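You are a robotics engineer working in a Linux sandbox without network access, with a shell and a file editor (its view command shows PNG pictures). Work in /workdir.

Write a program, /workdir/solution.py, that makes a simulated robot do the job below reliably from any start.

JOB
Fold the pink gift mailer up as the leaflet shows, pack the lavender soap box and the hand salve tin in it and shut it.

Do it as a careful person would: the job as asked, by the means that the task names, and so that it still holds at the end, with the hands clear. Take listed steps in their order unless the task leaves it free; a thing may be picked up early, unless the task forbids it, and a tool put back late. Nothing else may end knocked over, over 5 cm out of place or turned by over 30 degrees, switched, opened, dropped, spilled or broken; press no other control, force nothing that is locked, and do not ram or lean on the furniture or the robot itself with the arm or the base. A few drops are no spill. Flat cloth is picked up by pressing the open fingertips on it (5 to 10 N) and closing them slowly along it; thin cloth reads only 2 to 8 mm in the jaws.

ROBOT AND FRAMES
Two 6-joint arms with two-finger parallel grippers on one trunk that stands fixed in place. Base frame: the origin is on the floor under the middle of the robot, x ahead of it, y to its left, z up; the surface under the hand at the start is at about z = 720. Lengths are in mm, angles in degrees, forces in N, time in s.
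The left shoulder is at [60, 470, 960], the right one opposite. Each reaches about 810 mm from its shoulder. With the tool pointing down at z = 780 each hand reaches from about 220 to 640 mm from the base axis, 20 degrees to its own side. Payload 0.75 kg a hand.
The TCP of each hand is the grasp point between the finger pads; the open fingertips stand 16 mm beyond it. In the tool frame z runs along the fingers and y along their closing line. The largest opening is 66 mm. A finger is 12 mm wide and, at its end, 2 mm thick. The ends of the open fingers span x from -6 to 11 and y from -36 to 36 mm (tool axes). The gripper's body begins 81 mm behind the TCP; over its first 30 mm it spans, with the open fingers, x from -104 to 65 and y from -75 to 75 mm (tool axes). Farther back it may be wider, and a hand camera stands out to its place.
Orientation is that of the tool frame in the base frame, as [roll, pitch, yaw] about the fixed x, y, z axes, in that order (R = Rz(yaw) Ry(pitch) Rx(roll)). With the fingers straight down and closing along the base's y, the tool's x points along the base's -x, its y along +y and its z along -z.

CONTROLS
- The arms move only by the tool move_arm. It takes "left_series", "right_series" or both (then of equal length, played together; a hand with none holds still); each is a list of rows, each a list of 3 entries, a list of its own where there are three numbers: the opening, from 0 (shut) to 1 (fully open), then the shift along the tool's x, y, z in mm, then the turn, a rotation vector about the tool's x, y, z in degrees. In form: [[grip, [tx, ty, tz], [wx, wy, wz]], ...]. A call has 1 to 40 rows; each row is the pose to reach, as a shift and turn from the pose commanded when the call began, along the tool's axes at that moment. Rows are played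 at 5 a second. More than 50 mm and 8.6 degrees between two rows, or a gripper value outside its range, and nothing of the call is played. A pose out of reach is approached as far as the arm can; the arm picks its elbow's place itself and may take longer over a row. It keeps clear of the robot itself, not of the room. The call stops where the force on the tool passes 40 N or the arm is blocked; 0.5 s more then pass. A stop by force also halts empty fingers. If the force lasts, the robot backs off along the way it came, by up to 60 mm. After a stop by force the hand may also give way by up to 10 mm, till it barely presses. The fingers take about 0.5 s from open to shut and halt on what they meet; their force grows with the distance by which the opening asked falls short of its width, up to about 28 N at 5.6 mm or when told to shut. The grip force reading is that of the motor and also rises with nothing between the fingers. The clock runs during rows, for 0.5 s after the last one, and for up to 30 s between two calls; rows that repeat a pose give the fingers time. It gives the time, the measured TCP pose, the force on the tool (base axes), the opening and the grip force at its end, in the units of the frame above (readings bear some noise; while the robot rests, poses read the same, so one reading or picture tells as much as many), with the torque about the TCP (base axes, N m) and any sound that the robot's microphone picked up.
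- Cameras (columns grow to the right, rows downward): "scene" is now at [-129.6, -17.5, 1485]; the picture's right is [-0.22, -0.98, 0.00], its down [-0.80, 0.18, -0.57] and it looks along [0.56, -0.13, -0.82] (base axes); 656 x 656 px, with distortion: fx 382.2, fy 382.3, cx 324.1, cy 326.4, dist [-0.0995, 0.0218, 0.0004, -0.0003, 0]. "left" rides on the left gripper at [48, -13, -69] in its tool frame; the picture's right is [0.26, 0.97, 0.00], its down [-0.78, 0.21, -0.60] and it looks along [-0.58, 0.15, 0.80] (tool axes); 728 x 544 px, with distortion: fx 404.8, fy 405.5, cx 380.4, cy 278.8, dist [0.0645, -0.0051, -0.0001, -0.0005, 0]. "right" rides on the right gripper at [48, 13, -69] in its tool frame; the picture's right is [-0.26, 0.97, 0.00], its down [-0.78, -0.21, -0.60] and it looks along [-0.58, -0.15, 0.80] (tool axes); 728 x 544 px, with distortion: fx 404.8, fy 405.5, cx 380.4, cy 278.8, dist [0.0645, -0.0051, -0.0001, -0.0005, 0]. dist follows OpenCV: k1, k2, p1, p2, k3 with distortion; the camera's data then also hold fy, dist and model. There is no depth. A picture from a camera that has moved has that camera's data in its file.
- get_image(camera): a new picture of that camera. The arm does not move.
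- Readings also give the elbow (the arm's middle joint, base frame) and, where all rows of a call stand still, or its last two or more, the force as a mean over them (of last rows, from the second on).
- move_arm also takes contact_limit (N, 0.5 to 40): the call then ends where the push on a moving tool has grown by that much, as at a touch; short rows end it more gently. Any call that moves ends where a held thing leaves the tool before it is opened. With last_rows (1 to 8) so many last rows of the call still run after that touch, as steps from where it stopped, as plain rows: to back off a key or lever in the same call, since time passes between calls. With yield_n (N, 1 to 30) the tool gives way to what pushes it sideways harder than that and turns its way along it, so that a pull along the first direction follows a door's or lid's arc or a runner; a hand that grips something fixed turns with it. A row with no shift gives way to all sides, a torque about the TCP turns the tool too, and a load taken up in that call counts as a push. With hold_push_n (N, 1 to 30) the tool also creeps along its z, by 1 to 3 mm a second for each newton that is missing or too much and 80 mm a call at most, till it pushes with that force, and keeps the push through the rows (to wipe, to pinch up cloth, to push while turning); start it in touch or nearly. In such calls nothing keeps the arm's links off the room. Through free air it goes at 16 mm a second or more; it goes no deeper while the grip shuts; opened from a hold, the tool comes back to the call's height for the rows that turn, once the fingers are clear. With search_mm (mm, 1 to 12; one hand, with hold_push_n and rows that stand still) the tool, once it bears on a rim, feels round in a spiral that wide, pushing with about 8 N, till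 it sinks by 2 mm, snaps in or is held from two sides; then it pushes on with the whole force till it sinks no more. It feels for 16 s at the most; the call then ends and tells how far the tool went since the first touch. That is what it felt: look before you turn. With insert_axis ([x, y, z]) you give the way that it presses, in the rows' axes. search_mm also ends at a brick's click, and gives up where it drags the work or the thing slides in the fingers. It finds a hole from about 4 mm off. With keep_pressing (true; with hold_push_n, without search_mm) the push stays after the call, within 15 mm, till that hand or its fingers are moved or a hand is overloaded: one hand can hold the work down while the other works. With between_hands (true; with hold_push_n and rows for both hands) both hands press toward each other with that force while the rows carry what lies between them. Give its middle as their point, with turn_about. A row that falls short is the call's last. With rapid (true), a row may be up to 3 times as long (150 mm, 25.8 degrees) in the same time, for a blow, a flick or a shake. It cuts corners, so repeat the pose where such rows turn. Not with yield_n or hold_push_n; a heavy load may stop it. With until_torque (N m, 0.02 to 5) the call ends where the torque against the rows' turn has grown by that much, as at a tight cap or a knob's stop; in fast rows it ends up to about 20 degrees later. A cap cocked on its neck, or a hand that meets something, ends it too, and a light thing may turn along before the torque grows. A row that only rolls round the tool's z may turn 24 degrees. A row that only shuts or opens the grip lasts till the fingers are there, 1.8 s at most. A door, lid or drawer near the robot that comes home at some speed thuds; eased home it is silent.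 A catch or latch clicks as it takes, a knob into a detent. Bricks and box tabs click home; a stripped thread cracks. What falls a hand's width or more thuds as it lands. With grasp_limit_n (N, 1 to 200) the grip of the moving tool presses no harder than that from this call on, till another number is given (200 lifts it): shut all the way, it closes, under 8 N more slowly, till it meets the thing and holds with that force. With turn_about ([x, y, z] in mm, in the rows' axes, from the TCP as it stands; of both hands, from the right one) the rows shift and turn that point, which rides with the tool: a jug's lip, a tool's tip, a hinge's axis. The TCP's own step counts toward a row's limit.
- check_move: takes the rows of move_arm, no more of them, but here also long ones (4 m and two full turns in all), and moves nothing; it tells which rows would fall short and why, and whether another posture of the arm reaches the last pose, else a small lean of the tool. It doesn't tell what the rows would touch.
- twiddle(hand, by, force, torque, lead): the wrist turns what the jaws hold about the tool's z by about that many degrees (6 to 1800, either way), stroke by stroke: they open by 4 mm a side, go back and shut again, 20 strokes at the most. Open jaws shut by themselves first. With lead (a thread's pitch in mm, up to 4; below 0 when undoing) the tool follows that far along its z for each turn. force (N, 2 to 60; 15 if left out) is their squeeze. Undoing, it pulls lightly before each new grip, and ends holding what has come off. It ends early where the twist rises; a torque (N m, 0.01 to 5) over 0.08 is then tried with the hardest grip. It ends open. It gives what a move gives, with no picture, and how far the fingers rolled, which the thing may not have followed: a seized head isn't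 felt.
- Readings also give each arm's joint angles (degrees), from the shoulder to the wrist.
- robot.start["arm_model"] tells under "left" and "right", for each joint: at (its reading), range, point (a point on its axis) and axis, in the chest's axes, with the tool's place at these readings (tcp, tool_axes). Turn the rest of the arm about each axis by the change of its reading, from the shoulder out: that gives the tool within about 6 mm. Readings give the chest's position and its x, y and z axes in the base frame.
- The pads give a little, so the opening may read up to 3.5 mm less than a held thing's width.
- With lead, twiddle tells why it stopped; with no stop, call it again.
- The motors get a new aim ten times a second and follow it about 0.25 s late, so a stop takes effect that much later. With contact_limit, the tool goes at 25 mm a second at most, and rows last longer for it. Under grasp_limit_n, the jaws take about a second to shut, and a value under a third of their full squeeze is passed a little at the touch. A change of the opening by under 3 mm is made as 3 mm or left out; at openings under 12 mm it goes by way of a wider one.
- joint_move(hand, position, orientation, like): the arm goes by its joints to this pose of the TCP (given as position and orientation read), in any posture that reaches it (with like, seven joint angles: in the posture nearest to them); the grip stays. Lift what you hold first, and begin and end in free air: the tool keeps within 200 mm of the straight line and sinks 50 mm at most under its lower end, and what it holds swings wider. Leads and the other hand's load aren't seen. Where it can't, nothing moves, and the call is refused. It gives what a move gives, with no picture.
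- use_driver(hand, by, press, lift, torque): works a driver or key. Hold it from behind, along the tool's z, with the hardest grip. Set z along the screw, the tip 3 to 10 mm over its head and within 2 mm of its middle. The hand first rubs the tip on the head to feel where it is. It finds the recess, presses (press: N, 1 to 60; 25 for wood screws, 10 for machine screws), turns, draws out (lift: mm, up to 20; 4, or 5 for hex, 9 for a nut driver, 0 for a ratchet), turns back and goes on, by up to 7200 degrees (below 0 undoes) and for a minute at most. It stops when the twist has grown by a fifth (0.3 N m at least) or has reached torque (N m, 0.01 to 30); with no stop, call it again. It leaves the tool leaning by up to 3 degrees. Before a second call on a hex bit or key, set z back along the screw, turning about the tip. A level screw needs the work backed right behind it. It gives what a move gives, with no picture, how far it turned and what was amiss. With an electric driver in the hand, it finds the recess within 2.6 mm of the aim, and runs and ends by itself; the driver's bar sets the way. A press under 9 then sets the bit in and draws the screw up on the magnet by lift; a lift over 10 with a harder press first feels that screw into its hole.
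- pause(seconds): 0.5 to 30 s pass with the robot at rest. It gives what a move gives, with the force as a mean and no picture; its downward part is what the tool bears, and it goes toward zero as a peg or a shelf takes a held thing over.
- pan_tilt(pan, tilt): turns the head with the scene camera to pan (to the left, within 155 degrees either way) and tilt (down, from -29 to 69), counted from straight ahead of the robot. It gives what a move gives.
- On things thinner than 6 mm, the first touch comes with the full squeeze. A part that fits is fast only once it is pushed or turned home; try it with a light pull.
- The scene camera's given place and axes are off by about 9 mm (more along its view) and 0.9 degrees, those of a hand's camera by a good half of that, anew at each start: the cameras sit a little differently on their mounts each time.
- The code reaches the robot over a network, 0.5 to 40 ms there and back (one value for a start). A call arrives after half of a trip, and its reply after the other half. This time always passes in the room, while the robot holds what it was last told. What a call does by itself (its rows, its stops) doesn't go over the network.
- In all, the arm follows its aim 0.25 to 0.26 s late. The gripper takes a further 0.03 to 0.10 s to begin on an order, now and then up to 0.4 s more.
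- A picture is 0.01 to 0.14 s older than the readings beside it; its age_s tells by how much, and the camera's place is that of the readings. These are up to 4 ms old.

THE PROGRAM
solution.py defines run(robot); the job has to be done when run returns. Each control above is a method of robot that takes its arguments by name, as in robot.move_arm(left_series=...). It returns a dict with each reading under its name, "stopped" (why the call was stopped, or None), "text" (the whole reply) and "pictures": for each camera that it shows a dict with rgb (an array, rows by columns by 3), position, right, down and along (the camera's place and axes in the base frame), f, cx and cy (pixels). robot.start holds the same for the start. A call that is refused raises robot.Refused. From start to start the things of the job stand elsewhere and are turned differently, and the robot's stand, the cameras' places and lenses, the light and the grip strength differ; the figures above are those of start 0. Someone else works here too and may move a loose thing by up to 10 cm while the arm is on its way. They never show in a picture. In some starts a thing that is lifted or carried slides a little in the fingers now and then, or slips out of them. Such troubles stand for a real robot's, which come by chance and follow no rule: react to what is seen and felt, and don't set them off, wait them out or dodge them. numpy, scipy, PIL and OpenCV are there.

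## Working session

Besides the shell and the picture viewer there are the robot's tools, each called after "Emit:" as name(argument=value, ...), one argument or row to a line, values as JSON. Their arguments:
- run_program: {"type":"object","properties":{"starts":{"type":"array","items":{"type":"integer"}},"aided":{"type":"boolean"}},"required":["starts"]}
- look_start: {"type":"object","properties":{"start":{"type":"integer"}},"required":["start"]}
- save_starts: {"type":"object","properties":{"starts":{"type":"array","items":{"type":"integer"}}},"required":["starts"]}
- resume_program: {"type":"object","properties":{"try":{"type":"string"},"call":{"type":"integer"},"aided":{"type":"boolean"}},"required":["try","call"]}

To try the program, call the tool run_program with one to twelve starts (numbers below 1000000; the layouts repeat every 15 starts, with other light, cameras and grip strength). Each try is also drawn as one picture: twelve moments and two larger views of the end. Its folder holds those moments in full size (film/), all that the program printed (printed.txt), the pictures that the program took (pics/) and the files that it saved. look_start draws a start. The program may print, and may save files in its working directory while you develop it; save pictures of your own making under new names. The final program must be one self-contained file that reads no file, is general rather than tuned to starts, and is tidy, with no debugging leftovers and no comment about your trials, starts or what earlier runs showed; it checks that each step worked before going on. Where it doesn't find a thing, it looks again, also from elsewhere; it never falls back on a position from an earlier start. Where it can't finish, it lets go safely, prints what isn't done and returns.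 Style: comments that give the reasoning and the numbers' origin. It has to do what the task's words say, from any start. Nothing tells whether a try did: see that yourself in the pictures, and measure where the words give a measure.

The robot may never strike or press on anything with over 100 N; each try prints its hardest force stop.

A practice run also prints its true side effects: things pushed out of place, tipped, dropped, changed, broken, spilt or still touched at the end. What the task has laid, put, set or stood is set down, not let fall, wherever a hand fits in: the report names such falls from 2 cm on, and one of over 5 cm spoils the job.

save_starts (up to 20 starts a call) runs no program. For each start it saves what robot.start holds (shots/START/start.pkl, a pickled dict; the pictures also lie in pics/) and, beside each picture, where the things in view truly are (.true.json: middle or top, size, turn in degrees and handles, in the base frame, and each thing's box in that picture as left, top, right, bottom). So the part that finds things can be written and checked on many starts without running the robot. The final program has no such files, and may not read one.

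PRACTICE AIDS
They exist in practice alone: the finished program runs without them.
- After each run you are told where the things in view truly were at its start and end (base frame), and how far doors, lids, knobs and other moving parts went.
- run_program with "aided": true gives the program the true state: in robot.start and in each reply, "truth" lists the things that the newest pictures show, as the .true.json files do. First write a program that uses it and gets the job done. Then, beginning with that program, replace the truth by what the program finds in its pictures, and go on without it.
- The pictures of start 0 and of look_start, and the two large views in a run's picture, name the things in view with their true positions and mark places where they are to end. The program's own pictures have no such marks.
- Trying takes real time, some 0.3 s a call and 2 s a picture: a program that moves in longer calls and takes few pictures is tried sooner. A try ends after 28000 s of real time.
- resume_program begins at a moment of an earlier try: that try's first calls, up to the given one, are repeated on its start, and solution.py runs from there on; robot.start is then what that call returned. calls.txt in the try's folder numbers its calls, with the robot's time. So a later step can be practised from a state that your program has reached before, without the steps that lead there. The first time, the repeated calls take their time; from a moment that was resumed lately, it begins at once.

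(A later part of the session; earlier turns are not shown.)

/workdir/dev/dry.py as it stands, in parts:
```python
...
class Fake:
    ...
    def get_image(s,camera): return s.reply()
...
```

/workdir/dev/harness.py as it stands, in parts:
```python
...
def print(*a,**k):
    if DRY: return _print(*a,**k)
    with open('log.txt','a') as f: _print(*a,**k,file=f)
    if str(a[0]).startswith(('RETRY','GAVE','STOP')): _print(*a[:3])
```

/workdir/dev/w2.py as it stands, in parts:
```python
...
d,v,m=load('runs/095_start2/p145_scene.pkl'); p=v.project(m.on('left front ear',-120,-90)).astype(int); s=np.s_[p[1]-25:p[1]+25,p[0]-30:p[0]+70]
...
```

```bash
cd /workdir; cat src/b_arm.py src/e_job.py src/h_run.py
```

```text
# ---------------------------------------------------------------- the arms

# Link lengths and joint ranges are those of robot.start["arm_model"].
UPPER = vec(60, 0, 300)
FOREARM = 300.0
HAND = 199.8
# The ranges are cut by 1.5 degrees for the friction's lead, and the elbow's short of the stretched arm.
LOW, HIGH = vec(-173.5, -102.5, 20, -173.5, -103.5, -173.5), vec(173.5, 68.5, 176.5, 173.5, 124.5, 173.5)
FLANGE = np.array([[0, 0, 1], [0, 1, 0], [-1, 0, 0]], float)
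# Friction leaves each joint this far (degrees) behind its aim, whichever way it last moved: so much
# when it bears nothing, and so much more for each N m.
BAND = vec(0.27, 0.1, 0.09, 0.22, 0.13, 0.42)
BAND_LOADED = vec(0, 0.097, 0.155, 0.15, 0.18, 0)
# Degrees by which each joint sags for each N m of the arm's own weight.
SAG = vec(0, 0.165, 0.155, 0.6, 0.6, 0)
# Degrees by which each joint gives for each N m that a push on the fingers puts on it.
GIVE = vec(1.2, 0.24, 0.26, 1.5, 1.3, 1.5)
OPENING = 66.0
# Middle of the fingers' ends in the tool frame.
TIP = vec(2.5, 0, 16)


class Arm:
    """Kinematics of one arm, with the errors of its readings that calibration finds."""

    def __init__(self, name, reading):
        self.name = name
        self.side = 1.0 if name == "left" else -1.0
        self.shoulder = vec(60, 470 * self.side, 960)
        self.home = vec(330, 300 * self.side, 930)
        # Errors: joint zeros (6), shift (3) and lean (2) of the stand, shift and turn of the camera (6).
        self.errors = np.zeros(17)
        self.grip = 1.0
        self.way = np.zeros(6)
        self.push = np.zeros(3)
        self.bearing = np.zeros(3)
        self.read(reading)
        self.command = self.nominal(self.q)
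        self.goal = self.pose()
        picture = reading["pictures"][name]
        p, R = self.command
        self.mount = R.T @ (picture["position"] - p), R.T @ axes_of(picture)

    def read(self, reading):
        # The pose is given more finely than the joint angles, so they are worked back from it.
        near = np.array(reading[self.name + "_joint angles"], float)[[0, 1, 3, 4, 5, 6]]
        R = Rotation.from_euler("xyz", reading[self.name + "_orientation"], degrees=True).as_matrix()
        q = self.solve(np.array(reading[self.name + "_position"], float), R, near)
        self.q = near if q is None else q
        self.width = reading[self.name + "_gripper_width"]
        self.force = np.array(reading[self.name + "_wrist_force"], float)

    def nominal(self, q):
        s = self.side
        upper = rot(-s * q[0] * Z) @ rot(q[1] * Y)
        fore = upper @ rot((q[2] - 90) * Y)
        hand = fore @ rot(-s * q[3] * X) @ rot(q[4] * Y) @ rot(-s * q[5] * X)
        return self.shoulder + upper @ UPPER + fore[:, 0] * FOREARM + hand[:, 0] * HAND, hand @ FLANGE

    def solve(self, p, R, near):
        """Joint angles for a pose as read (elbow up), or None where it is out of reach.

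        near: joint angles to keep close to, or the sign that the wrist's bend shall have."""
        s = self.side
        d = p - HAND * R[:, 2] - self.shoulder
        far, upper = np.linalg.norm(d), np.linalg.norm(UPPER)
        if far >= upper + FOREARM:
            return None
        crook = np.degrees(np.arctan2(UPPER[0], UPPER[2]))
        at_shoulder = np.degrees(np.arccos((upper**2 + far**2 - FOREARM**2) / (2 * upper * far)))
        at_elbow = np.degrees(np.arccos((upper**2 + FOREARM**2 - far**2) / (2 * upper * FOREARM)))
        q0 = -s * np.degrees(np.arctan2(d[1], d[0]))
        q1 = 90 - np.degrees(np.arcsin(d[2] / far)) - at_shoulder - crook
        q2 = 180 + crook - at_elbow
        M = (rot(-s * q0 * Z) @ rot((q1 + q2 - 90) * Y)).T @ R @ FLANGE.T
        a, b, c = np.degrees([np.arctan2(M[1, 0], -M[2, 0]), np.arccos(np.clip(M[0, 0], -1, 1)),
                              np.arctan2(M[0, 1], M[0, 2])])
        both = [vec(q0, q1, q2, -s * a, b, -s * c),
                vec(q0, q1, q2, -s * a % 360 - 180, -b, -s * c % 360 - 180)]
        if np.isscalar(near):
            return both[int(near < 0)]
        return min((near + (q - near + 180) % 360 - 180 for q in both), key=lambda q: np.abs(q - near).sum())

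    def pose(self, q=None, errors=None):
        """Where the fingertips' middle truly is, and the tool's axes."""
        e = self.errors if errors is None else errors
        p, R = self.nominal((self.q if q is None else q) + e[:6])
        lean = rot([e[9], e[10], 0])
        return self.shoulder + e[6:9] + lean @ (p + R @ TIP - self.shoulder), lean @ R

    def joints(self, tip, R, near):
        """The joint readings at which the fingertips truly are at this pose, or None."""
        e = self.errors
        back = rot([e[9], e[10], 0]).T
        q = self.solve(self.shoulder + back @ (tip - R @ TIP - self.shoulder - e[6:9]), back @ R, near)
        return q - e[:6] if q is not None and (q - e[:6] > LOW).all() and (q - e[:6] < HIGH).all() else None

    def joints_or_lean(self, tip, R, near):
        """As joints; at the edge of its reach the hand may lean by up to 8 degrees to get the fingertips there."""
        q = self.joints(tip, R, near)
        if q is not None:
            return q

        def misses(q):
            p, A = self.pose(q)
            return np.r_[p - tip, rotvec(A @ R.T) / 8]

        for start in self.solve(tip - R @ TIP, R, near), self.q if np.isscalar(near) else near:
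            if start is not None:
                fit = least_squares(misses, np.clip(start, LOW, HIGH), bounds=(LOW, HIGH), max_nfev=30)
                if np.linalg.norm(fit.fun) < 1:
                    return fit.x
        raise Failed(f"the {self.name} hand cannot reach {np.round(tip)}")

    def goal_joints(self):
        with suppress(Failed):
            return self.joints_or_lean(*self.goal, self.q)
        return self.q

    def camera(self, q=None, errors=None):
        e = self.errors if errors is None else errors
        tip, R = self.pose(q, e)
        return tip + R @ (self.mount[0] + e[11:14] - TIP), R @ rot(e[14:17]) @ self.mount[1]

    def torques(self, q, push):
        """Torques on the joints (N m): from the arm's weight, and from a force that pushes the fingertips."""
        s = self.side
        upper = rot(-s * q[0] * Z) @ rot(q[1] * Y)
        fore = upper @ rot((q[2] - 90) * Y)
        p, R = self.nominal(q)
        elbow, wrist = self.shoulder + upper @ UPPER, p - HAND * R[:, 2]
        pivots = np.array([self.shoulder, self.shoulder, elbow, wrist, wrist, wrist])
        axes = np.array([-s * Z, upper[:, 1], upper[:, 1], -s * fore[:, 0], (fore @ rot(-s * q[3] * X))[:, 1],
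                         -s * R[:, 2]])

        def of(force, at, joints):
            return 1e-3 * (np.cross(at - pivots, force) * axes).sum(1) * (np.arange(6) < joints)

        # Masses of the maker's links: upper arm, forearm, wrist and gripper.
        weight = (of(-7.75 * Z, 0.3 * self.shoulder + 0.7 * elbow, 2) + of(-7.16 * Z, 0.37 * elbow + 0.63 * wrist, 3)
                  + of(-1.13 * Z, wrist + 45 * R[:, 2], 5) + of(-5.89 * Z, p + R @ vec(-12, 0, -100), 6))
        return weight, of(push, p + R @ (TIP + self.bearing), 6)

    def lead(self, q, force):
        """How far the aim must lie from q for the arm to come to rest at q, pressing with this force."""
        weight, push = self.torques(q, -force)
        return self.way * (BAND + BAND_LOADED * np.abs(weight + push)) - SAG * weight - GIVE * push

    def row(self, q, grip):
        p0, R0 = self.command
        p, R = self.nominal(q)
        return [float(np.clip(grip, 0, 1)), (R0.T @ (p - p0)).tolist(), rotvec(R0.T @ R).tolist()]

    def aims(self, path):
        """Joint aims for a path of true poses, each led by the friction band."""
        near, out = self.goal_joints(), []
        for tip, R, grip, force in path:
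            q = self.joints_or_lean(tip, R, near)
            # The lead changes sides over 0.25 degrees of travel, so that a joint that stands is left alone.
            self.way = np.clip(self.way + (q - near) / 0.125, -1, 1)
            out.append((q + self.lead(q, force), grip))
            near = q
        return out


def between(a, b, n):
    """n poses on the straight way from pose a to pose b, b being the last."""
    turn = rotvec(a[1].T @ b[1])
    return [(a[0] + (b[0] - a[0]) * k / n, a[1] @ rot(turn * k / n)) for k in range(1, n + 1)]


def rows_for(a, b, step, turn):
    return max(1, int(np.ceil(max(np.linalg.norm(b[0] - a[0]) / step,
                                  np.linalg.norm(rotvec(a[1].T @ b[1])) / turn))))


class Hands:
    """Moves both arms along paths of true fingertip poses."""

    def __init__(self, robot):
        self.robot = robot
        self.left, self.right = self.arms = Arm("left", robot.start), Arm("right", robot.start)
        self.reply, self.clicks = robot.start, 0
        for arm in self.arms:
            self.set_joints(arm, arm.q)

    def ask(self, control, **arguments):
        try:
            reply = getattr(self.robot, control)(**arguments)
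        except self.robot.Refused as why:
            raise Failed(f"{control} was refused: {why}") from None
        self.clicks += sum(line.count("click") for line in reply["text"].splitlines() if line.startswith("heard"))
        return reply

    def call(self, control, **arguments):
        self.reply = self.ask(control, **arguments)
        for arm in self.arms:
            arm.read(self.reply)

    def set_joints(self, arm, q):
        """Joint move: it can bend the wrist the other way, and it fixes the commanded pose, which is never told."""
        p, R = arm.nominal(q)
        self.call("joint_move", hand=arm.name, position=p.tolist(), like=np.insert(q, 2, 0).tolist(),
                  orientation=Rotation.from_matrix(R).as_euler("xyz", degrees=True).tolist())
        arm.aimed, arm.command = q, (p, R)

    def send(self, aims, **options):
        """Plays joint aims (with the grip) for one or both arms; steps too long for a row are split."""
        last = {arm: arm.aimed for arm in aims}
        rows = {arm: [] for arm in aims}
        for k in range(max(len(a) for a in aims.values())):
            now = {arm: a[min(k, len(a) - 1)] for arm, a in aims.items()}
            # No joint turns by over 12 degrees a row, or the hand would stray from its path.
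            n = max(max(rows_for(arm.nominal(last[arm]), arm.nominal(q), 47, 8.2),
                        int(np.abs(q - last[arm]).max() / 12) + 1) for arm, (q, _) in now.items())
            for arm, (q, grip) in now.items():
                rows[arm] += [(last[arm] + (q - last[arm]) * i / n, grip) for i in range(1, n + 1)]
                last[arm] = q
        done, count = 0, max(map(len, rows.values()))
        while done < count:
            series = {arm.name + "_series": [arm.row(*r) for r in a[done:done + 40]] for arm, a in rows.items()}
            self.call("move_arm", **series, **options)
            why = self.reply["stopped"]
            row = re.search(r"row (\d+)", why or "")
            done = min(done + (int(row[1]) if row else 40), count)
            short = "out of reach" in self.reply["text"]
            gaps = np.array(re.findall(r"short by ([\d.]+) mm and ([\d.]+) degrees", self.reply["text"]), float)
            # A row that falls short by less than the arm's own give, 5 mm or degrees, is no reason to stop.
            # Nor is card that slides out from between the fingers, which counts as a lost hold.
            failed = short and (not gaps.size or gaps.max() > 5) or why and "left the tool" not in why
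            for arm, a in rows.items():
                arm.aimed, arm.grip = a[done - 1]
                arm.command = arm.nominal(arm.aimed)
            # A stop leaves the commanded poses of both hands unknown by a centimetre or so, so they are set anew.
            for arm in self.arms if why or short else ():
                if failed:
                    self.set_joints(arm, arm.q + arm.lead(arm.q, np.zeros(3)))
                    arm.goal, arm.push = arm.pose(), np.zeros(3)
                else:
                    self.set_joints(arm, arm.aimed)
            if failed:
                raise Failed("a move was stopped: " + (why or "out of reach"))

    def play(self, paths, **options):
        """paths: for each arm a list of (tip, axes, grip), one a row."""
        aims = {arm: arm.aims(path) for arm, path in paths.items()}
        for arm, path in paths.items():
            arm.goal, arm.push = path[-1][:2], path[-1][3]
        self.send(aims, **options)

    def path(self, arm, stops, step=35.0, turn=7.0):
        """Rows through stops (tip, axes, grip, force to press with); None keeps what went before."""
        out, pose, grip, push = [], arm.goal, arm.grip, arm.push
        for stop in stops:
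            tip, R, g, f = (tuple(stop) + (None,) * 4)[:4]
            to = (pose[0] if tip is None else np.asarray(tip, float), pose[1] if R is None else R)
            f = push if f is None else f * np.ones(3)
            n = max(rows_for(pose, to, step, turn), int(np.linalg.norm(f - push) / 5))
            if g is not None and abs(g - grip) > 0.05:
                n = max(n, 3)
            grip = grip if g is None else g
            out += [(p, A, grip, push + (f - push) * (k + 1) / n) for k, (p, A) in enumerate(between(pose, to, n))]
            pose, push = to, f
        return out

    def go(self, arm, *stops, step=35.0, turn=7.0, **options):
        self.play({arm: self.path(arm, stops, step, turn)}, **options)

    def both(self, left, right, step=35.0, turn=7.0):
        self.play({arm: self.path(arm, stops, step, turn) for arm, stops in zip(self.arms, (left, right))})

    def by_joints(self, arm, end, grip):
        """Rows that turn each joint evenly, and so never leave the joints' ranges."""
        start = arm.goal_joints()
        n = int(np.abs(end - start).max() / 7) + 1
        return [(*arm.pose(start + (end - start) * k / n), grip, np.zeros(3)) for k in range(1, n + 1)]

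    def swing(self, arm, tip, R, grip):
        return self.by_joints(arm, arm.joints_or_lean(tip, R, np.sign(arm.q[4])), grip)

    def reach(self, arm, tip, R, grip, off):
        """Rows that swing the hand to tip + off, then go straight on to tip."""
        rows = self.swing(arm, tip + off, R, grip)
        straight = between(rows[-1], (tip, R), rows_for(rows[-1], (tip, R), 25, 7))
        return rows + [(p, A, grip, np.zeros(3)) for p, A in straight]

    def bend_wrist(self, arm, sign):
        """Bends the wrist the way that sign tells, high up at the arm's home; rows cannot take it through straight."""
        if np.sign(arm.q[4]) != sign:
            q = np.r_[arm.joints(arm.home, DOWN, 1)[:3], 0, -15 * sign, 0]
            self.play({arm: self.by_joints(arm, q, arm.grip)})
            q[4] *= -1
            self.set_joints(arm, q)
            arm.goal = arm.pose(q)

    def let_go(self, arm, *stops):
        """Ends a press, lifts off and goes on through stops."""
        self.go(arm, (None, None, None, 0), (arm.goal[0] + 10 * Z,), *stops)

    def go_home(self, *arms):
        """Takes hands out to the sides, clear of the mailer and of the scene camera's view of it."""
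        for arm in arms:
            self.bend_wrist(arm, 1)
        self.play({arm: self.swing(arm, arm.home, DOWN, 1.0) for arm in arms})

    def withdraw(self):
        """Lets go of whatever the hands touch, wherever a step broke off, and takes them home."""
        for arm in self.arms:
            arm.bearing = np.zeros(3)
            tip, R = arm.goal = arm.pose()
            # Sprung card would carry the box along on half open fingers, so they open as far as the table lets them.
            room = 2 * (tip[2] - TABLE) / max(abs(R[2, 1]), 0.05)
            grip, back = min(max(room, arm.width + 8), OPENING) / OPENING, tip - 40 * R[:, 2]
            # The room's walls may stand close by, so the wrist is taken no farther out than the shoulder.
            out = np.clip(arm.side * (arm.shoulder - back + (HAND + TIP[2]) * R[:, 2])[1], 0, 110)
            stops = [(tip, R, grip, 0), (back + 15 * Z,), (back + 70 * Z,), (back + vec(0, out * arm.side, 80),)]
            for stop in stops if abs(tip[1]) < 280 or tip[2] < 850 else ():
                # A stop that is out of reach is left out; the others still lead away from the work.
                with suppress(Failed):
                    self.go(arm, stop, grasp_limit_n=200)
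        self.go_home(*self.arms)

# Head directions (pan, tilt): the first has the work place and the tray in the picture's middle.
HEAD = [(-10, 57), (25, 50), (-45, 50), (0, 69)]


class Watcher(Hands):
    """Keeps track of the mailer with the cameras."""

    mailer = None
    scene_pose = None

    def look(self, arm):
        # A picture is up to 0.14 s older than the readings, and the soft arm still creeps when a call ends.
        self.call("pause", seconds=1)
        return View(self.ask("get_image", camera=arm.name)["pictures"][arm.name], arm.camera())

    def scene(self):
        return View(self.ask("get_image", camera="scene")["pictures"]["scene"], self.scene_pose, thin=3)

    def look_at(self, arm, target, attitudes):
        """A picture of target by a hand's camera, in the first of these attitudes that is in reach, or None."""
        for R in attitudes:
            for distance in (230, 260, 290):
                tip = viewpoint(arm, target, R, distance)
                if tip[2] > 790 and clear_of_deck(tip, R) and arm.joints(tip, R, 1) is not None:
                    self.play({arm: self.swing(arm, tip, R, 1.0)})
                    return self.look(arm)
        return None

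    def seek_blank(self):
        """Turns the head till it sees the flat blank, and gives where that seems to lie before calibration."""
        self.scene_pose = None
        for pan, tilt in HEAD:
            self.call("pan_tilt", pan=pan, tilt=tilt)
            view = self.scene()
            blank = find_blank(view)
            # The camera's own error makes the outline miss by up to 6 pixels.
            if blank is not None and fit_camera(view, blank, (8, 6, 4, 3, 2, 2)):
                self.scene_pose = view.pose
                return blank
        raise Failed("the flat mailer is not to be seen")

    def calibrate(self):
        """Finds the errors of both arms and of the scene camera, with the flat blank as the target."""
        self.go_home(*self.arms)
        self.mailer = before = self.seek_blank()
        survey = []
        for arm in self.arms:
            for angles in SURVEY:
                view = self.look_at(arm, before.at(0, 20), [attitude(arm, *angles)])
                if view is not None:
                    survey.append((arm, arm.q, view))
            self.go_home(arm)
        scene = self.scene()
        after, agreement = fit_mailer(scene, before, {})
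        moved = np.abs(after.place - before.place).max()
        check(agreement > 0.5 and moved < 2, "the mailer was moved during calibration")
        # Pictures that cannot be matched at first often can once the larger errors are known.
        for _ in range(2):
            shots = []
            for arm, q, view in survey:
                view.pose = arm.camera(q)
                pose = locate_camera(view, self.mailer)
                shots += [(arm, q, pose)] if pose else []
            check(shots, "the hands' cameras did not find the mailer")
            self.mailer, misses = fit_errors(self.arms, shots, self.mailer)
        D("calibrated", len(survey), len(shots), misses.round(1), self.left.errors.round(1), self.right.errors.round(1))
        for arm in self.arms:
            agreeing = sum(shot[0] is arm and miss < 2 for shot, miss in zip(shots, misses))
            check(agreeing >= 4, f"the {arm.name} camera saw too little of the mailer")
        carry_camera(scene, after, self.mailer)
        self.scene_pose = scene.pose

    def expect(self, folds):
        self.mailer = self.mailer.folded(folds)

    def update(self, doubts=None):
        """Finds the mailer anew and gives its folds. doubts: panels, each with the angles that it may be at.

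        Panels that move together are named together. Where they are hidden, the first choice is taken."""
        doubts = doubts or {}
        view = self.scene()
        # The hands shift it by a centimetre or so; someone else may have moved it by ten.
        # A right fit has 0.6 to 1 of the outline agree, the least against the leaflet's pink; a wrong one under 0.4.
        for span, turn, enough in (15, 5, 0.6), (120, 40, 0.45):
            m = search(view, self.mailer, span, turn)
            for names, choices in doubts.items():
                m = likeliest(view, m, [dict(zip(names.split(", "), np.atleast_1d(angles))) for angles in choices])
            # The back wall carries the tall lid, so its angle shows well in every picture.
            measured = dict.fromkeys(", ".join(("back", *doubts)).split(", "), 6.0)
            fitted, agreement = fit_mailer(view, search(view, m, 12, 4, 4), dict.fromkeys(CREASES, 2.0) | measured)
            D(f"   see {fitted.place} {agreement:.2f}", {name: round(fitted.folds[name]) for name in measured}, V(self, fitted))
            if agreement > enough:
                self.mailer = Mailer(*fitted.place, m.folds | {name: fitted.folds[name] for name in measured})
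                return self.mailer.folds
        raise Failed("the mailer is not to be seen as it should be")


# ---------------------------------------------------------------- the job


def steps_of(job):
    """The leaflet's steps, with the packing put in while the box is still wide open."""
    left, right = job.arms
    return [("finding the mailer", job.calibrate),
            ("the back wall", job.raise_back),
            ("the front wall", job.raise_front),
            ("the right ears", job.fold_ears, right),
            ("the left ears", job.fold_ears, left),
            ("the right wall", job.roll_side, right),
            ("the left wall", job.roll_side, left),
            ("packing the soap", job.pack, SOAP),
            ("packing the tin", job.pack, TIN),
            ("the right wing", job.fold_wing, right),
            ("the left wing", job.fold_wing, left),
            ("shutting the lid", job.shut)]


def attempt(job, name, step, *arguments):
    """Runs a step up to four times; each begins by looking how things stand. Tells whether it got done."""
    for _ in range(4):
        try:
            step(*arguments)
            return True
        # A fit to a picture with too little in it ends in one of the latter two.
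        except (Failed, ValueError, cv2.error) as why:
            print(f"Trouble with {name} at {job.reply['time']:.0f} s: {why}.")
            F(job, why)
        with suppress(Failed):
            job.withdraw()
    return False


def run(robot):
    job = Packer(robot)
    steps = steps_of(job)
    for k, step in enumerate(steps):
        if not attempt(job, *step):
            print(f"Not done: {', '.join(name for name, *_ in steps[k:])}.")
            return
    with suppress(Failed):
        job.go_home(*job.arms)
    print("The mailer is folded, packed and shut.")
```

```bash
cd /workdir; cat src/g_pack.py; grep -n "soap\|tin\|MSG\|FAIL\|fail" runs/126_start311/log.txt | cut -c1-200 | head -60
```

```text
# ---------------------------------------------------------------- packing and shutting


class Packer(Folder):
    """Packs the gifts and shuts the lid."""

    def settle(self):
        """Finds the made-up box, and draws it to the packing place if it lies too far from there."""
        self.update()
        if not self.lies_at(PACK, 16, 6):
            self.hold_wall(self.right, PACK)
            self.go(self.right, (None, None, 0.35, 0), (self.right.goal[0] + 80 * Z,), (self.mailer.at(220, -30, 130),))
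            self.update()

    def placing(self, lean):
        """The right hand's attitude in the box: it leans to the front, which keeps its body off the lid."""
        return self.tool((0, -sin(lean), cos(lean)), (1, 0, 0), (0, -1, 0))

    def seek(self, gift):
        """Looks for a gift on the table, then in the box, then with the hand's camera round the box."""
        arm, m = self.right, self.mailer
        found = find_gift(self.scene(), gift)
        if found is not None and np.abs(m.R.T @ (found[0] - m.at(0, 0)))[0] > 90:
            return found
        # With the fingers straight down the camera looks over the front wall, and the hand's body clears the lid.
        self.go(arm, (m.at(200, -35, 155), self.tool(Z, X, -Y), 1.0), (m.at(0, -35, 155),))
        found = find_gift(self.look(arm), gift)
        self.go(arm, (m.at(200, -35, 155),))
        for target in (m.at(170, 0), vec(370, -350, TABLE), vec(270, -250, TABLE)) if found is None else ():
            view = self.look_at(arm, target, [attitude(arm, 10, 10, roll) for roll in (0, 40)])
            found = view and find_gift(view, gift)
            if found is not None:
                break
        check(found is not None, f"the {gift.name} is not to be seen")
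        return found

    def is_packed(self, gift, centre, angle):
        """Whether a gift lies in its half of the box, clear of where the wings and the tuck come down."""
        m = self.mailer
        u, v, _ = m.R.T @ (centre - m.at(0, 0))
        skew = abs(cos(angle - m.yaw)) if gift.length > gift.width else 0
        half_u, half_v = (gift.width + skew * gift.length) / 2, (gift.length + skew * gift.width) / 2
        D(f"   {gift.name} at u {u:.1f} v {v:.1f} skew {skew:.2f}")
        in_its_half = abs(u - gift.slot) < 24 and half_u - abs(u) < 12
        return in_its_half and abs(u) + half_u < 77 and -51 < v - half_v and v + half_v < 60

    def grasp_pose(self, gift, centre, angle):
        """Across the gift's width, in the attitude that suits the arm best; the tips stay 8 mm off the floor."""
        arm, m = self.right, self.mailer

        def ease(choice):
            """How far the joints stay from their ends, and the wrist from straight, on the way to the box."""
            lean, turn = choice
            R, q, least = rot(turn * Z) @ self.placing(lean), 1, 30
            way = between((centre + R @ vec(20, 0, -115), R), (centre, R), 6)
            for pose in way + between((centre, R), (m.at(190, 0, 50), self.placing(lean)), 12):
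                q = arm.joints(*pose, q)
                if q is None or not clear_of_deck(*pose):
                    return -np.inf
                least = min(least, abs(q[4]), *(q - LOW), *(HIGH - q))
            # The greater lean leaves the hand more room in the box.
            return least - 0.05 * abs((turn + 180) % 360 - 180) + 2 * lean * (least > 12)

        in_box = np.abs(m.R.T @ (centre - m.at(0, 0)))[0] < 90
        if gift.length > gift.width:
            turns = [(angle - m.yaw) % 180 - 90, (angle - m.yaw) % 180 + 90][:2 - in_box]
        else:
            turns = [0] if in_box else range(0, 360, 30)
        lean, turn = max(((lean, turn) for lean in (31, 22) for turn in turns), key=ease)
        return centre + 8 * Z, rot(turn * Z) @ self.placing(lean)

    def pick(self, gift, centre, angle):
        arm = self.right
        # The gift is looked at again from just above, till it lies where the hand was aimed.
        for _ in range(3):
            tip, R = self.grasp_pose(gift, centre, angle)
            self.play({arm: self.reach(arm, tip + R @ vec(15, 0, -85), R, 1.0, 30 * Z)})
            found = find_gift(self.look(arm), gift)
            check(found is not None, f"the {gift.name} is gone from where it was seen")
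            shift = np.linalg.norm(found[0] - centre)
            centre, angle = found
            D(f"   {gift.name} shift {shift:.1f}", centre, round(angle))
            if shift < 15:
                break
        tip, R = self.grasp_pose(gift, centre, angle)
        self.go(arm, (tip - 35 * R[:, 2], R), (tip,), step=15)
        T(self, "at", arm)
        # 8 N hold ten times its weight and do not dent a carton.
        self.go(arm, (None, None, 0.0), (), (), (), grasp_limit_n=8)
        T(self, "gripped", arm)
        check(abs(arm.width - gift.width) < 5, f"the fingers missed the {gift.name}")
        return arm.pose()[0][2] - FOOT

    def put_in(self, gift, height):
        """Carries the held gift, low while it can, and sets it down in the box; height is the tips' above its foot."""
        arm, m = self.right, self.mailer
        lean = np.degrees(np.arccos(-arm.goal[1][2, 2]))
        # Along v the hand has a centimetre of play, between the front wall at its fingers and the lid at its body.
        spot, R = m.at(gift.slot, np.interp(lean, (22, 31), (-5, 11)), CARD + height), self.placing(lean)
        in_box = np.abs(m.R.T @ (arm.goal[0] - m.at(0, 0)))[0] < 90
        # The arm sags by 7 mm out here, which leaves the gift 10 mm over the wall.
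        over_wall = [(m.at(190, 0, 45 + height), R), (m.at(150, 0, 85 + height),), (m.at(gift.slot, 0, 85 + height),)]
        self.go(arm, (arm.goal[0] + 25 * Z,), *[] if in_box else over_wall, step=25)
        T(self, "over", arm)
        if arm.width > gift.width - 8:
            self.go(arm, (spot + 30 * Z, R), (spot + 8 * Z,), step=15)
            self.go(arm, (spot, None, None, -2 * Z), (), step=3)
            T(self, "down", arm)
        # The fingers open only a little, since the other gift may lie beside them.
        spot = arm.pose()[0] - m.way(np.sign(gift.slot), 0, 0) * 2
        self.go(arm, (spot, None, (gift.width + 7) / OPENING, 0), (vec(*spot[:2], TABLE + 100),),
                step=15, grasp_limit_n=200)
        self.go(arm, (m.at(200, -20, 130),))

    def pack(self, gift):
        self.go_home(self.left)
        for _ in range(4):
            self.settle()
            found = self.seek(gift)
            if self.is_packed(gift, *found):
                return
            self.put_in(gift, self.pick(gift, *found))
        raise Failed(f"the {gift.name} does not lie in the box")

    def beside(self, arm, lean, camera):
        """Fingers that point at the lid's edge from the side, one before it and one behind."""
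        return self.tool((-arm.side * cos(lean), 0, sin(lean)), (0, 1, 0), (0, 0, camera))

    def pinch_tuck(self, arm, u, v):
        """Takes the tuck from this hand's side, with the fingertips u mm short of its middle."""
        m = self.mailer
        # Where the tuck points at the robot, the hand must not lean the same way, or it would meet the deck.
        ahead = m.folds["lid"] + m.folds["tuck"]
        R = rot(ahead * m.R @ X) @ self.beside(arm, 25 - 0.3 * ahead, 1)
        self.play({arm: self.reach(arm, m.on("tuck", -u * arm.side, v, CARD / 2), R, 0.6, -90 * R[:, 2])})
        self.go(arm, (None, None, 0.0), (), ())
        T(self, "pinched", arm)
        check(arm.width > 1, "the fingers missed the tuck")

    def unpinch(self, arm):
        self.go(arm, (None, None, None, 0), (None, None, 0.5), (arm.goal[0] - 130 * arm.goal[1][:, 2],))

    def fold_wing(self, arm):
        """While the other hand holds the lid, one finger folds a wing right over and squeezes it against the other."""
        s, other, wing = -arm.side, self.other(arm), arm.name + " wing"
        self.settle()
        self.go_home(*self.arms)
        # Pressed down near the middle, the box bears on both back corners; at one side only, it would swing round.
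        self.pinch_tuck(other, 15, 260)
        self.go(other, (None, None, None, -11 * Z))
        self.update()
        m, R = self.mailer, self.beside(arm, 15, -1)
        A, t = m.frame("lid")
        hinge, o, n = t + A @ vec(81.7 * s, 190, CARD / 2), s * A[:, 0], A[:, 2]
        off = m.way(s, 0, 0.2) * 60

        def at(along, ahead, opening, force=2.0):
            """The front fingertip so far out from the crease and before the lid."""
            normal = unit(n * along - o * ahead)
            return hinge + along * o + (ahead - opening / 2) * n, R, opening / OPENING, force * normal

        self.play({arm: self.reach(arm, *at(36, -22, 10)[:3], off)})
        sweep = (36, 0, 25), (36, 18, 42), (32, 37, 58), (18, 46, 64), (2, 48, 64), (-20, 43, 56), (-35, 26, 34)
        # Squeezed flat on the lid, the wing comes to rest at 90 degrees.
        self.go(arm, *[at(*k) for k in sweep], (hinge - 36 * o + n * CARD / 2, None, 0.0, 0), (), step=10)
        T(self, f"{wing} squeezed", arm, expect={wing: 178})
        layers = arm.width
        self.go(arm, at(-33, 30, 45, 0), at(-15, 47, 64, 0), at(10, 48, 64, 0), at(30, 45, 64, 0), step=12)
        self.go(arm, (arm.goal[0] + 2 * off,))
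        self.unpinch(other)
        # Lid and wing together read 6 mm, the lid alone 2.
        check(layers > 4, f"the fingers missed the {wing}")
        self.expect({wing: 90})
        check(self.update({wing: (90, 0)})[wing] > 60, f"the {wing} is not folded in")
        self.expect({wing: 90})

    def bend_by_tuck(self, panel, to, rest):
        """Pinches the tuck, bends its own crease or the lid's to an angle, and eases it back to its rest."""
        arm, m = self.right, self.mailer
        self.pinch_tuck(arm, 60, 277)
        A, t = m.frame("tuck")
        spot, R = A.T @ (arm.goal[0] - t), A.T @ arm.goal[1]

        def at(angle):
            A, t = m.folded({panel: angle}).frame("tuck")
            return t + A @ spot, A @ R

        self.go(arm, *map(at, np.linspace(m.folds[panel], to, 11)), turn=5)
        T(self, "bent", arm, expect={panel: to})
        self.call("pause", seconds=6)
        self.go(arm, *map(at, np.linspace(to, rest, 5)))
        self.unpinch(arm)
        self.go(arm, (m.at(200, 20, 240),))
        self.expect({panel: rest})

    def lid_hand(self, tilt):
        """The right hand's attitude astride the lid, and the way from its back finger to its front one."""
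        lean = np.interp(tilt, (-48, 0, 20), (60, 25, 14))
        R = self.tool((sin(lean), -cos(lean) * sin(tilt), cos(lean) * cos(tilt)), (0, cos(tilt), sin(tilt)), (-1, 0, 0))
        return R, self.mailer.way(0, -cos(tilt), -sin(tilt))

    def lid_push(self, angle, tilt, v=220, opening=OPENING, gap=0.0, force=1.0):
        """The stop with the back fingertip on the lid, which is folded to this angle."""
        R, ahead = self.lid_hand(tilt)
        A, t = self.mailer.folded({"lid": angle}).frame("lid")
        back = t + A @ vec(0, v, -gap - 6 * abs(A[:, 2] @ R[:, 0]))
        return back + ahead * opening / 2, R, opening / OPENING, force * A[:, 2]

    def ridge_pinch(self, angle, fold, down=0.0):
        """The stop with one fingertip on the lid and one on the tuck; the opening sets the fold between them."""
        R, ahead = self.lid_hand(min(angle + fold / 2 - 90, 18))
        m = self.mailer.folded({"lid": angle, "tuck": fold})
        front, n = m.on("tuck", 0, 269), m.frame("lid")[0][:, 2]
        opening = (front - m.on("lid", 0, 200)) @ n / (ahead @ n)
        force = np.interp(fold, (60, 100), (0.5, 2.2)) * m.frame("tuck")[0][:, 2] - down * Z
        return front - ahead * opening / 2, R, opening / OPENING, force

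    def find_lid(self):
        """How far the lid is down. From the front, ajar looks like shut, so a hand's camera looks from the side."""
        folds = self.mailer.folds
        self.update({"tuck, lid": [(folds["tuck"], folds["lid"]), (56, 25), (56, 0)]})
        m = self.mailer
        view = self.look_at(self.right, m.at(40, 0, 70), [attitude(self.right, 35, 0, roll) for roll in (90, 60)])
        check(view is not None, "the lid cannot be looked at")
        # A lid whose tuck has missed the box springs back to under 65 degrees.
        self.mailer = likeliest(view, m, [{"tuck": 56 if angle < 65 else 90, "lid": angle}
                                          for angle in (0, 15, 30, 40, 45, 50, 55, 60, 70, 80, 90)])
        D("   lid", self.mailer.folds["lid"])
        return self.mailer.folds["lid"]

    def tuck_in(self):
        """Brings the lid down to 78 degrees, with the tuck inside the front wall."""
        arm = self.right
        if self.mailer.folds["lid"] > 30:
            # The fingers can fold the tuck only while the lid springs against them, so it is bent open again.
            self.bend_by_tuck("lid", -15, 20)
        if self.mailer.folds["tuck"] < 35:
            # Folded to 100 degrees only, the tuck rests at 56; its spring against the front wall keeps the lid shut.
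            self.bend_by_tuck("tuck", 100, 58)
            check(self.update({"tuck": (56, 0)})["tuck"] > 35, "the tuck is not folded")
        mark(self, "flaps")
        self.play({arm: self.reach(arm, *self.lid_push(0, -48, gap=8)[:3], self.mailer.way(0.3, 0.5, 0.8) * 70)})
        self.expect({"lid": 48})
        self.go(arm, *[self.lid_push(a, a - 50) for a in (0, 10, 20, 30, 40, 48)], step=6)
        T(self, "lid 48", arm, self.left, expect={"lid": 48})
        # The tuck's edge clears the front wall only if it is folded past 110 degrees while the lid passes 60.
        self.go(arm, *[self.ridge_pinch(48, a) for a in (60, 70, 80, 90, 97, 104, 111, 118)], step=5)
        T(self, "tuck 118", arm, expect={"lid": 48, "tuck": 118})
        # The ridge between lid and tuck wedges the fingers upward with about 3 N.
        self.go(arm, *[self.ridge_pinch(*k) for k in ((54, 118, 1), (60, 118, 2), (65, 116, 3), (70, 112, 3))], step=5)
        T(self, "in", arm, expect={"lid": 70, "tuck": 112})
        # The fingers open bit by bit, or the lid would rise and let the tuck out again.
        self.go(arm, self.lid_push(73, 14, 195, 52, force=2.5), self.lid_push(78, 12, 195, 57, force=2), step=6)
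        T(self, "78", arm, expect={"lid": 78, "tuck": 95})

    def shut(self):
        arm, other = self.right, self.left
        # A lid that has been moved before is in the way of a hold on the wall, and may have come to rest anywhere.
        if self.mailer.folds["lid"]:
            self.find_lid()
            self.go_home(arm)
        else:
            self.settle()
        # The left hand's open fingers hold the box down by the outer edge of its left wall, clear of the lid.
        R = self.tool((-sin(35), 0, cos(35)), (0, 1, 0), (1, 0, 1))
        self.press(other, -94.5, -18, R, 1.0, 15, w=65.8 - 6 * sin(35))
        if self.update()["lid"] < 65:
            self.tuck_in()
        else:
            self.play({arm: self.reach(arm, *self.lid_push(70, 10, 195)[:3], 50 * Z)})
        self.go(arm, *[self.lid_push(a, 10, 195) for a in (83, 88)], step=6)
        self.go(arm, self.lid_push(90, 10, 195, force=4), ())
        T(self, "press", arm, expect={"lid": 90, "tuck": 90})
        # Time lets the lid's crease creep, so that it springs back the less.
        self.call("pause", seconds=10)
        self.let_go(arm, (arm.goal[0] + 60 * Z,), (arm.goal[0] + self.mailer.way(1, 0, 0.5) * 170,))
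        self.leave_flap(other)
        self.go_home(other)
        self.expect({"lid": 90, "tuck": 90})
        check(self.find_lid() > 85, "the lid does not stay shut")


67:   MSG 215 heard: click, click
91:   MSG 268 heard: click, click
101:   lavender soap box at u 359.4 v -70.3 skew 0.99
102:   lavender soap box shift 0.8 [ 311.2 -374.9  723. ] 97
108:   lavender soap box at u -26.8 v 7.4 skew 0.01
109:[303] DONE packing the soap: | off [0.4 0.2] -0.1
110:MARK soap call 303 t 678.0
112:   hand salve tin at u 354.2 v 23.0 skew 0.00
113:   hand salve tin shift 0.7 [ 405.8 -370.6  723. ] 97
116:Trouble with packing the tin at 691 s: the fingers missed the hand salve tin.
117:RETRY 311 the fingers missed the hand salve tin [('pack', 1564), ('pick', 1533), ('check', 57)]
118:[311] failed: | off [0.4 0.2] -0.0
119:MARK fail1 call 311 t 691.2
121:   hand salve tin at u 363.9 v -33.2 skew 0.00
122:   hand salve tin shift 1.5 [ 348.5 -380.5  723. ] 51
128:   hand salve tin at u 29.8 v 7.7 skew 0.00
129:[335] DONE packing the tin: | off [0.2 0.1] -0.3
130:MARK tin call 335 t 727.6
158:[387] DONE shutting the lid: B=91 lid=90 tuck=90 | off [0.4 1.9] -0.1
```

```bash
cd /workdir; sed -n 195,236p runs/122_start314/calls.txt | cut -c1-330; cat dev/e56.py | head -40; cat dev/build.py
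```

```text
195 436.7 s move_arm
196 440.8 s move_arm
197 442.3 s move_arm
198 444.5 s move_arm
199 448.0 s move_arm
200 451.3 s move_arm
201 453.4 s move_arm
202 453.4 s get_image
203 455.5 s move_arm
204 461.1 s move_arm
205 463.4 s move_arm
206 464.2 s joint_move
207 465.4 s joint_move
208 466.2 s move_arm
209 472.5 s move_arm
210 473.6 s move_arm
211 475.0 s move_arm
212 476.0 s move_arm
213 477.3 s move_arm
214 478.9 s move_arm
215 480.0 s move_arm
216 482.0 s move_arm
217 483.0 s move_arm
218 484.3 s move_arm
219 485.8 s move_arm
220 486.9 s move_arm
221 489.2 s move_arm
222 490.5 s move_arm
223 492.1 s move_arm
224 493.7 s move_arm
225 495.2 s move_arm
226 496.6 s move_arm
227 498.1 s move_arm
228 499.2 s move_arm
229 500.7 s move_arm
230 503.3 s move_arm
231 506.6 s move_arm
232 508.7 s move_arm
233 511.4 s move_arm
234 516.2 s move_arm
235 517.5 s joint_move
236 519.6 s move_arm
def run(robot):
    j=begin(robot); j.robot.n=212; arm=j.right
    j.mailer=Mailer(407.,16.5,-90.5,j.mailer.folds|{'front':88,'back':BACK,'right outer':90,'right top':70,'right inner':110,'right back ear':90,'right front ear':90})
    for a in j.arms:
        a.read(robot.start); a.grip=0.0; a.goal=a.pose(); a.push=np.zeros(3)
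    c=()
    for a in j.arms: j.set_joints(a,a.q+a.lead(a.q,np.zeros(3)))
    j.go(j.left,(j.left.goal[0]+j.mailer.way(5,-3,0),None,None,-6*Z)); j.go(arm,(),grasp_limit_n=200); T(j,'resumed',arm,j.left)
    j.lock_side(arm); j.seat_side(arm); T(j,f'end {j.clicks}')
BACK=88
import sys,glob,pickle,os
exp=sys.argv[1]; res=None
if len(sys.argv)>2:
    f=glob.glob(f'/workdir/runs/{sys.argv[2]}*/state_{sys.argv[3]}.pk')[0]; res=open(f,'rb').read(); print('resume',f,'call',pickle.loads(res)[0])
s=''.join(open(f).read() for f in sorted(glob.glob('/workdir/src/[a-y]_*.py')))+f'RESUME={res!r}\nUNTIL={os.environ.get("UNTIL")!r}\n'+open('/workdir/dev/geo.py').read()+open('/workdir/dev/harness.py').read()+open(f'/workdir/dev/{exp}.py').read()
compile(s,'solution.py','exec'); open('/workdir/solution.py','w').write(s)
```

```bash
cd /workdir; cat dev/harness.py | head -120; ls dev | tr '\n' ' '
```

```text
import pickle, time, sys
np.set_printoptions(precision=1, suppress=True, linewidth=220)
class Spy:
    def __init__(s, robot, n=0):
        s.r=robot; s.start=robot.start; s.Refused=robot.Refused; s.n=n; s.truth={}; s.job=None
    def __getattr__(s, name):
        f=getattr(s.r,name)
        def call(**kw):
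            r=f(**kw); s.n+=1
            for t in r.get('truth') or []: s.truth[t['name'].replace('pink gift mailer ','')]=dict(t,n=s.n)
            if name!='move_arm' and 'heard' in r['text']: print('   MSG',s.n,name,[l for l in r['text'].split('\n') if 'heard' in l])
            if name=='move_arm':
                for l in r['text'].split('\n'):
                    if not l.startswith(('time','left_','right_','chest','head','left joints','right joints')): print('   MSG',s.n,l[:200])
            if name=='get_image' and s.job is not None and not DRY:
                c=kw['camera']; j=s.job; arm=getattr(j,c) if c!='scene' else None
                pickle.dump(dict(pic=r['pictures'][c],cam=c,pose=arm.camera() if arm else getattr(j,'scene_pose',None),truth=r.get('truth'),hands=[(*a.pose(),a.width) for a in j.arms],mailer=(lambda m:(m.x,m.y,m.yaw,dict(m.folds)))(j.mailer) if getattr(j,'mailer',None) else None),open(f'p{s.n:03d}_{c}.pkl','wb'))
                cv2.imwrite(f'p{s.n:03d}_{c}.png',r['pictures'][c]['rgb'][...,::-1])
            return r
        return call
def dump(o):
    if isinstance(o,Mailer): return ('M',o.x,o.y,o.yaw,o.folds)
    return o
def mark(j,name):
    st={k:dump(v) for k,v in j.__dict__.items() if k not in('robot','arms','left','right','reply')}
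    pickle.dump((j.robot.n,st,[a.__dict__ for a in j.arms]),open(f'state_{name}.pk','wb')); print('MARK',name,'call',j.robot.n,'t',j.reply.get('time'))
def begin(robot):
    if not RESUME:
        j=Packer(Spy(robot))
    else:
        n,st,arms=pickle.loads(RESUME); j=Packer.__new__(Packer); j.robot=Spy(robot,n); j.arms=(Arm.__new__(Arm),Arm.__new__(Arm)); j.left,j.right=j.arms
        for a,d in zip(j.arms,arms): a.push=np.zeros(3); a.bearing=np.zeros(3); a.__dict__.update(d); a.log=[]; a.home=vec(330,300*a.side,930)
        for k,v in st.items(): setattr(j,k,Mailer(*v[1:]) if isinstance(v,tuple) and len(v) and isinstance(v[0],str) and v[0]=='M' else v)
        j.reply=robot.start; j.clicks=getattr(j,'clicks',0)
    j.robot.job=j; JOB.append(j)
    return j
SHORT={'front wall':'F','back wall':'B','lid':'lid','tuck flap':'tuck','right front ear':'rfe','right back ear':'rbe','left front ear':'lfe','left back ear':'lbe','right outer wall':'rO','right wall top':'rT','right inner wall':'rI','left outer wall':'lO','left wall top':'lT','left inner wall':'lI','right lid wing':'rW','left lid wing':'lW'}
def mine(k): return k.replace(' wall top',' top').replace(' wall','').replace(' flap','').replace('lid wing','wing')
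def true_mailer(j):
    """the truth, carried into the calibrated frame"""
    t=j.robot.truth; P=[];Q=[]; old=getattr(j,'tfolds',{}); j.tfolds=old=old|{mine(k):t[k]['now'] for k in SHORT if k in t}
    if 'pink gift mailer' not in t: return j.mailer
    b=t['pink gift mailer']
    for k in('right back ear','left back ear','right lid wing','left lid wing','right front ear','left front ear'):
        w='front wall' if 'front' in k else 'back wall'
        if k in t and w in t and t[k]['n']>t[w]['n'] and not b['tilt'] and abs(old.get('lid',0))<2 and t[w]['now']>40:
            a=rot(-b['yaw']*Z)@t[k]['axis']; a=a*np.sign(a[2]); t[w]=dict(t[w],now=np.degrees(np.arctan2(a[2],a[1]*(-1 if 'front' in k else 1)))); old[mine(w)]=t[w]['now']
    n=t['pink gift mailer']['n']; m0=Mailer(0,0,0,old)
    for k in SHORT:
        if k in t and t[k]['n']==n and mine(k) in('front','back','right outer','left outer'):
            P.append(m0.on(mine(k),*PANELS[mine(k)][1],1.35)[:2]); Q.append(t[k]['pivot'][:2])
    b=t['pink gift mailer']; P=np.array(P+[(0,0)]); Q=np.array(Q+[b['centre'][:2]])
    f=least_squares(lambda x:np.r_[(P@rot(x[2]*Z)[:2,:2].T+x[:2]-Q).ravel(),x[2]-b['yaw']],[*b['centre'][:2],b['yaw']]).x
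    if not hasattr(j,'toff'):
        if not getattr(j,'done',0): return j.mailer
        j.toff=vec(j.mailer.x,j.mailer.y,j.mailer.yaw)-f
    return Mailer(*(f+j.toff),old)
LAST={}; JOB=[]; SHOTS=[]; DRY=False
def T(j,tag='',*arms,pic=False,expect=None):
    t=j.robot.truth; b=t.get('pink gift mailer'); n=j.robot.n; M=j.mailer
    if M is None: return
    m=true_mailer(j) if b else (M.folded(expect) if expect else M)
    if DRY and not hasattr(j,'toff'): j.toff=np.zeros(3)
    s=f"[{n}] {tag}: "+' '.join(f"{v}={t[k]['now']:.0f}" for k,v in SHORT.items() if k in t and abs(t[k]['now']-LAST.get(k,0))>.9); LAST.update({k:t[k]['now'] for k in SHORT if k in t and abs(t[k]['now']-LAST.get(k,0))>.9})
    if b: s+=f" | off {(M.R.T@(m.at(0,0)-M.at(0,0)))[:2]} {m.yaw-M.yaw:.1f}"+(f" tilt {b['tilt']} z {b['centre'][2]}" if b['tilt'] or b['centre'][2]>722 else '')
    H=[(*a.pose(),a.width) for a in j.arms]
    for a in arms:
        i=j.arms.index(a)
        if DRY: s+=f" | {a.name[0]} q {a.q.round().astype(int)} "+' '.join(clash(m,*H[i],1.0,H[1-i])); continue
        s+=f" | {a.name[0]} miss {(M.R.T@(a.pose()[0]-a.goal[0])).round()} F {(M.R.T@a.force).round()} w {a.width:.0f} ".replace('. ',' ').replace('.]',']')+' '.join(clash(m,*H[i],1.0,H[1-i]))
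    print(' '.join(s.split()))
    if pic:
        im=np.vstack([draw(m,H,e,330,.8) for e in ((0.01,-1,.05),(1,.3,.7))]); cv2.putText(im,f'{n} {tag}',(3,15),0,.5,(0,0,0)); SHOTS.append(im)
        S=SHOTS[-10:]; S=S+[S[0]*0]*(-len(S)%5 if len(S)>5 else 0); cv2.imwrite('views.png',np.vstack([np.hstack(S[i:i+5]) for i in range(0,len(S),5)]))

def D(*a):
    if not a[0].startswith('   press') or abs(float(a[0].split()[3]))>3: print(*a)
def V(j,fitted):
    if not j.robot.truth.get('pink gift mailer'): return ''
    keep=j.mailer; j.mailer=fitted; m=true_mailer(j); j.mailer=keep
    return f'err {fitted.place-m.place}'
def F(j,e):
    import traceback; print('RETRY',j.robot.n,e,[(x.name,x.lineno) for x in traceback.extract_tb(e.__traceback__)][1:]); T(j,'failed')
    j.fails=getattr(j,'fails',0)+1; mark(j,f'fail{j.fails}')
    if DRY or j.fails>MAXFAIL: raise Stop(str(e))
class Stop(Exception): pass
MAXFAIL=3
_print=print
def print(*a,**k):
    if DRY: return _print(*a,**k)
    with open('log.txt','a') as f: _print(*a,**k,file=f)
    if str(a[0]).startswith(('RETRY','GAVE','STOP')): _print(*a[:3])
avg.pkl base.py build.py bundle.py c1.py c2.py calfit.py core.py dry.py e1.py e10.py e11.py e12.py e13.py e14.py e15.py e16.py e17.py e18.py e19.py e2.py e20.py e21.py e22.py e23.py e24.py e25.py e26.py e27.py e28.py e3.py e30.py e31.py e32.py e4.py e40.py e41.py e42.py e43.py e44.py e45.py e46.py e47.py e48.py e5.py e50.py e51.py e52.py e53.py e54.py e55.py e56.py e57.py e58.py e6.py e7.py e8.py e9.py ed.py errmodel.py final.py final_114.py final_122.py final_next.py final_prev.py g_pack_old.txt geo.py harness.py head.txt k1.py k2.py k3.py k4.py k5.py kin.py lib.py mont.py o1.py o2.py rollbase.py show.py survey.pk t1.py v1.py v10.py v102.py v2.py v3.py v4.py v5.py v6.py v7.py v8.py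 v9.py vburn.py vis0.py vlight.py vlight2.py w1.py w2.py w3.py 
```

```bash
cd /workdir; cat > solution.py <<'E'
import cv2, numpy as np
def run(robot):
    s=robot.start
    out=[]
    t={}
    for c in ('scene','right','left'):
        r=robot.get_image(camera=c)
        cv2.imwrite(f'z_{c}.png',r['pictures'][c]['rgb'][...,::-1])
        for x in r.get('truth') or []: t[x['name'].replace('pink gift mailer ','')]=x
    with open('log.txt','w') as f:
        print(s['text'][:1500],file=f)
        print({k:round(v['now']) for k,v in t.items() if 'now' in v},file=f)
        b=t.get('pink gift mailer'); print(b['centre'],b['yaw'],b['tilt'],file=f)
E
```

```text
(no output)
```

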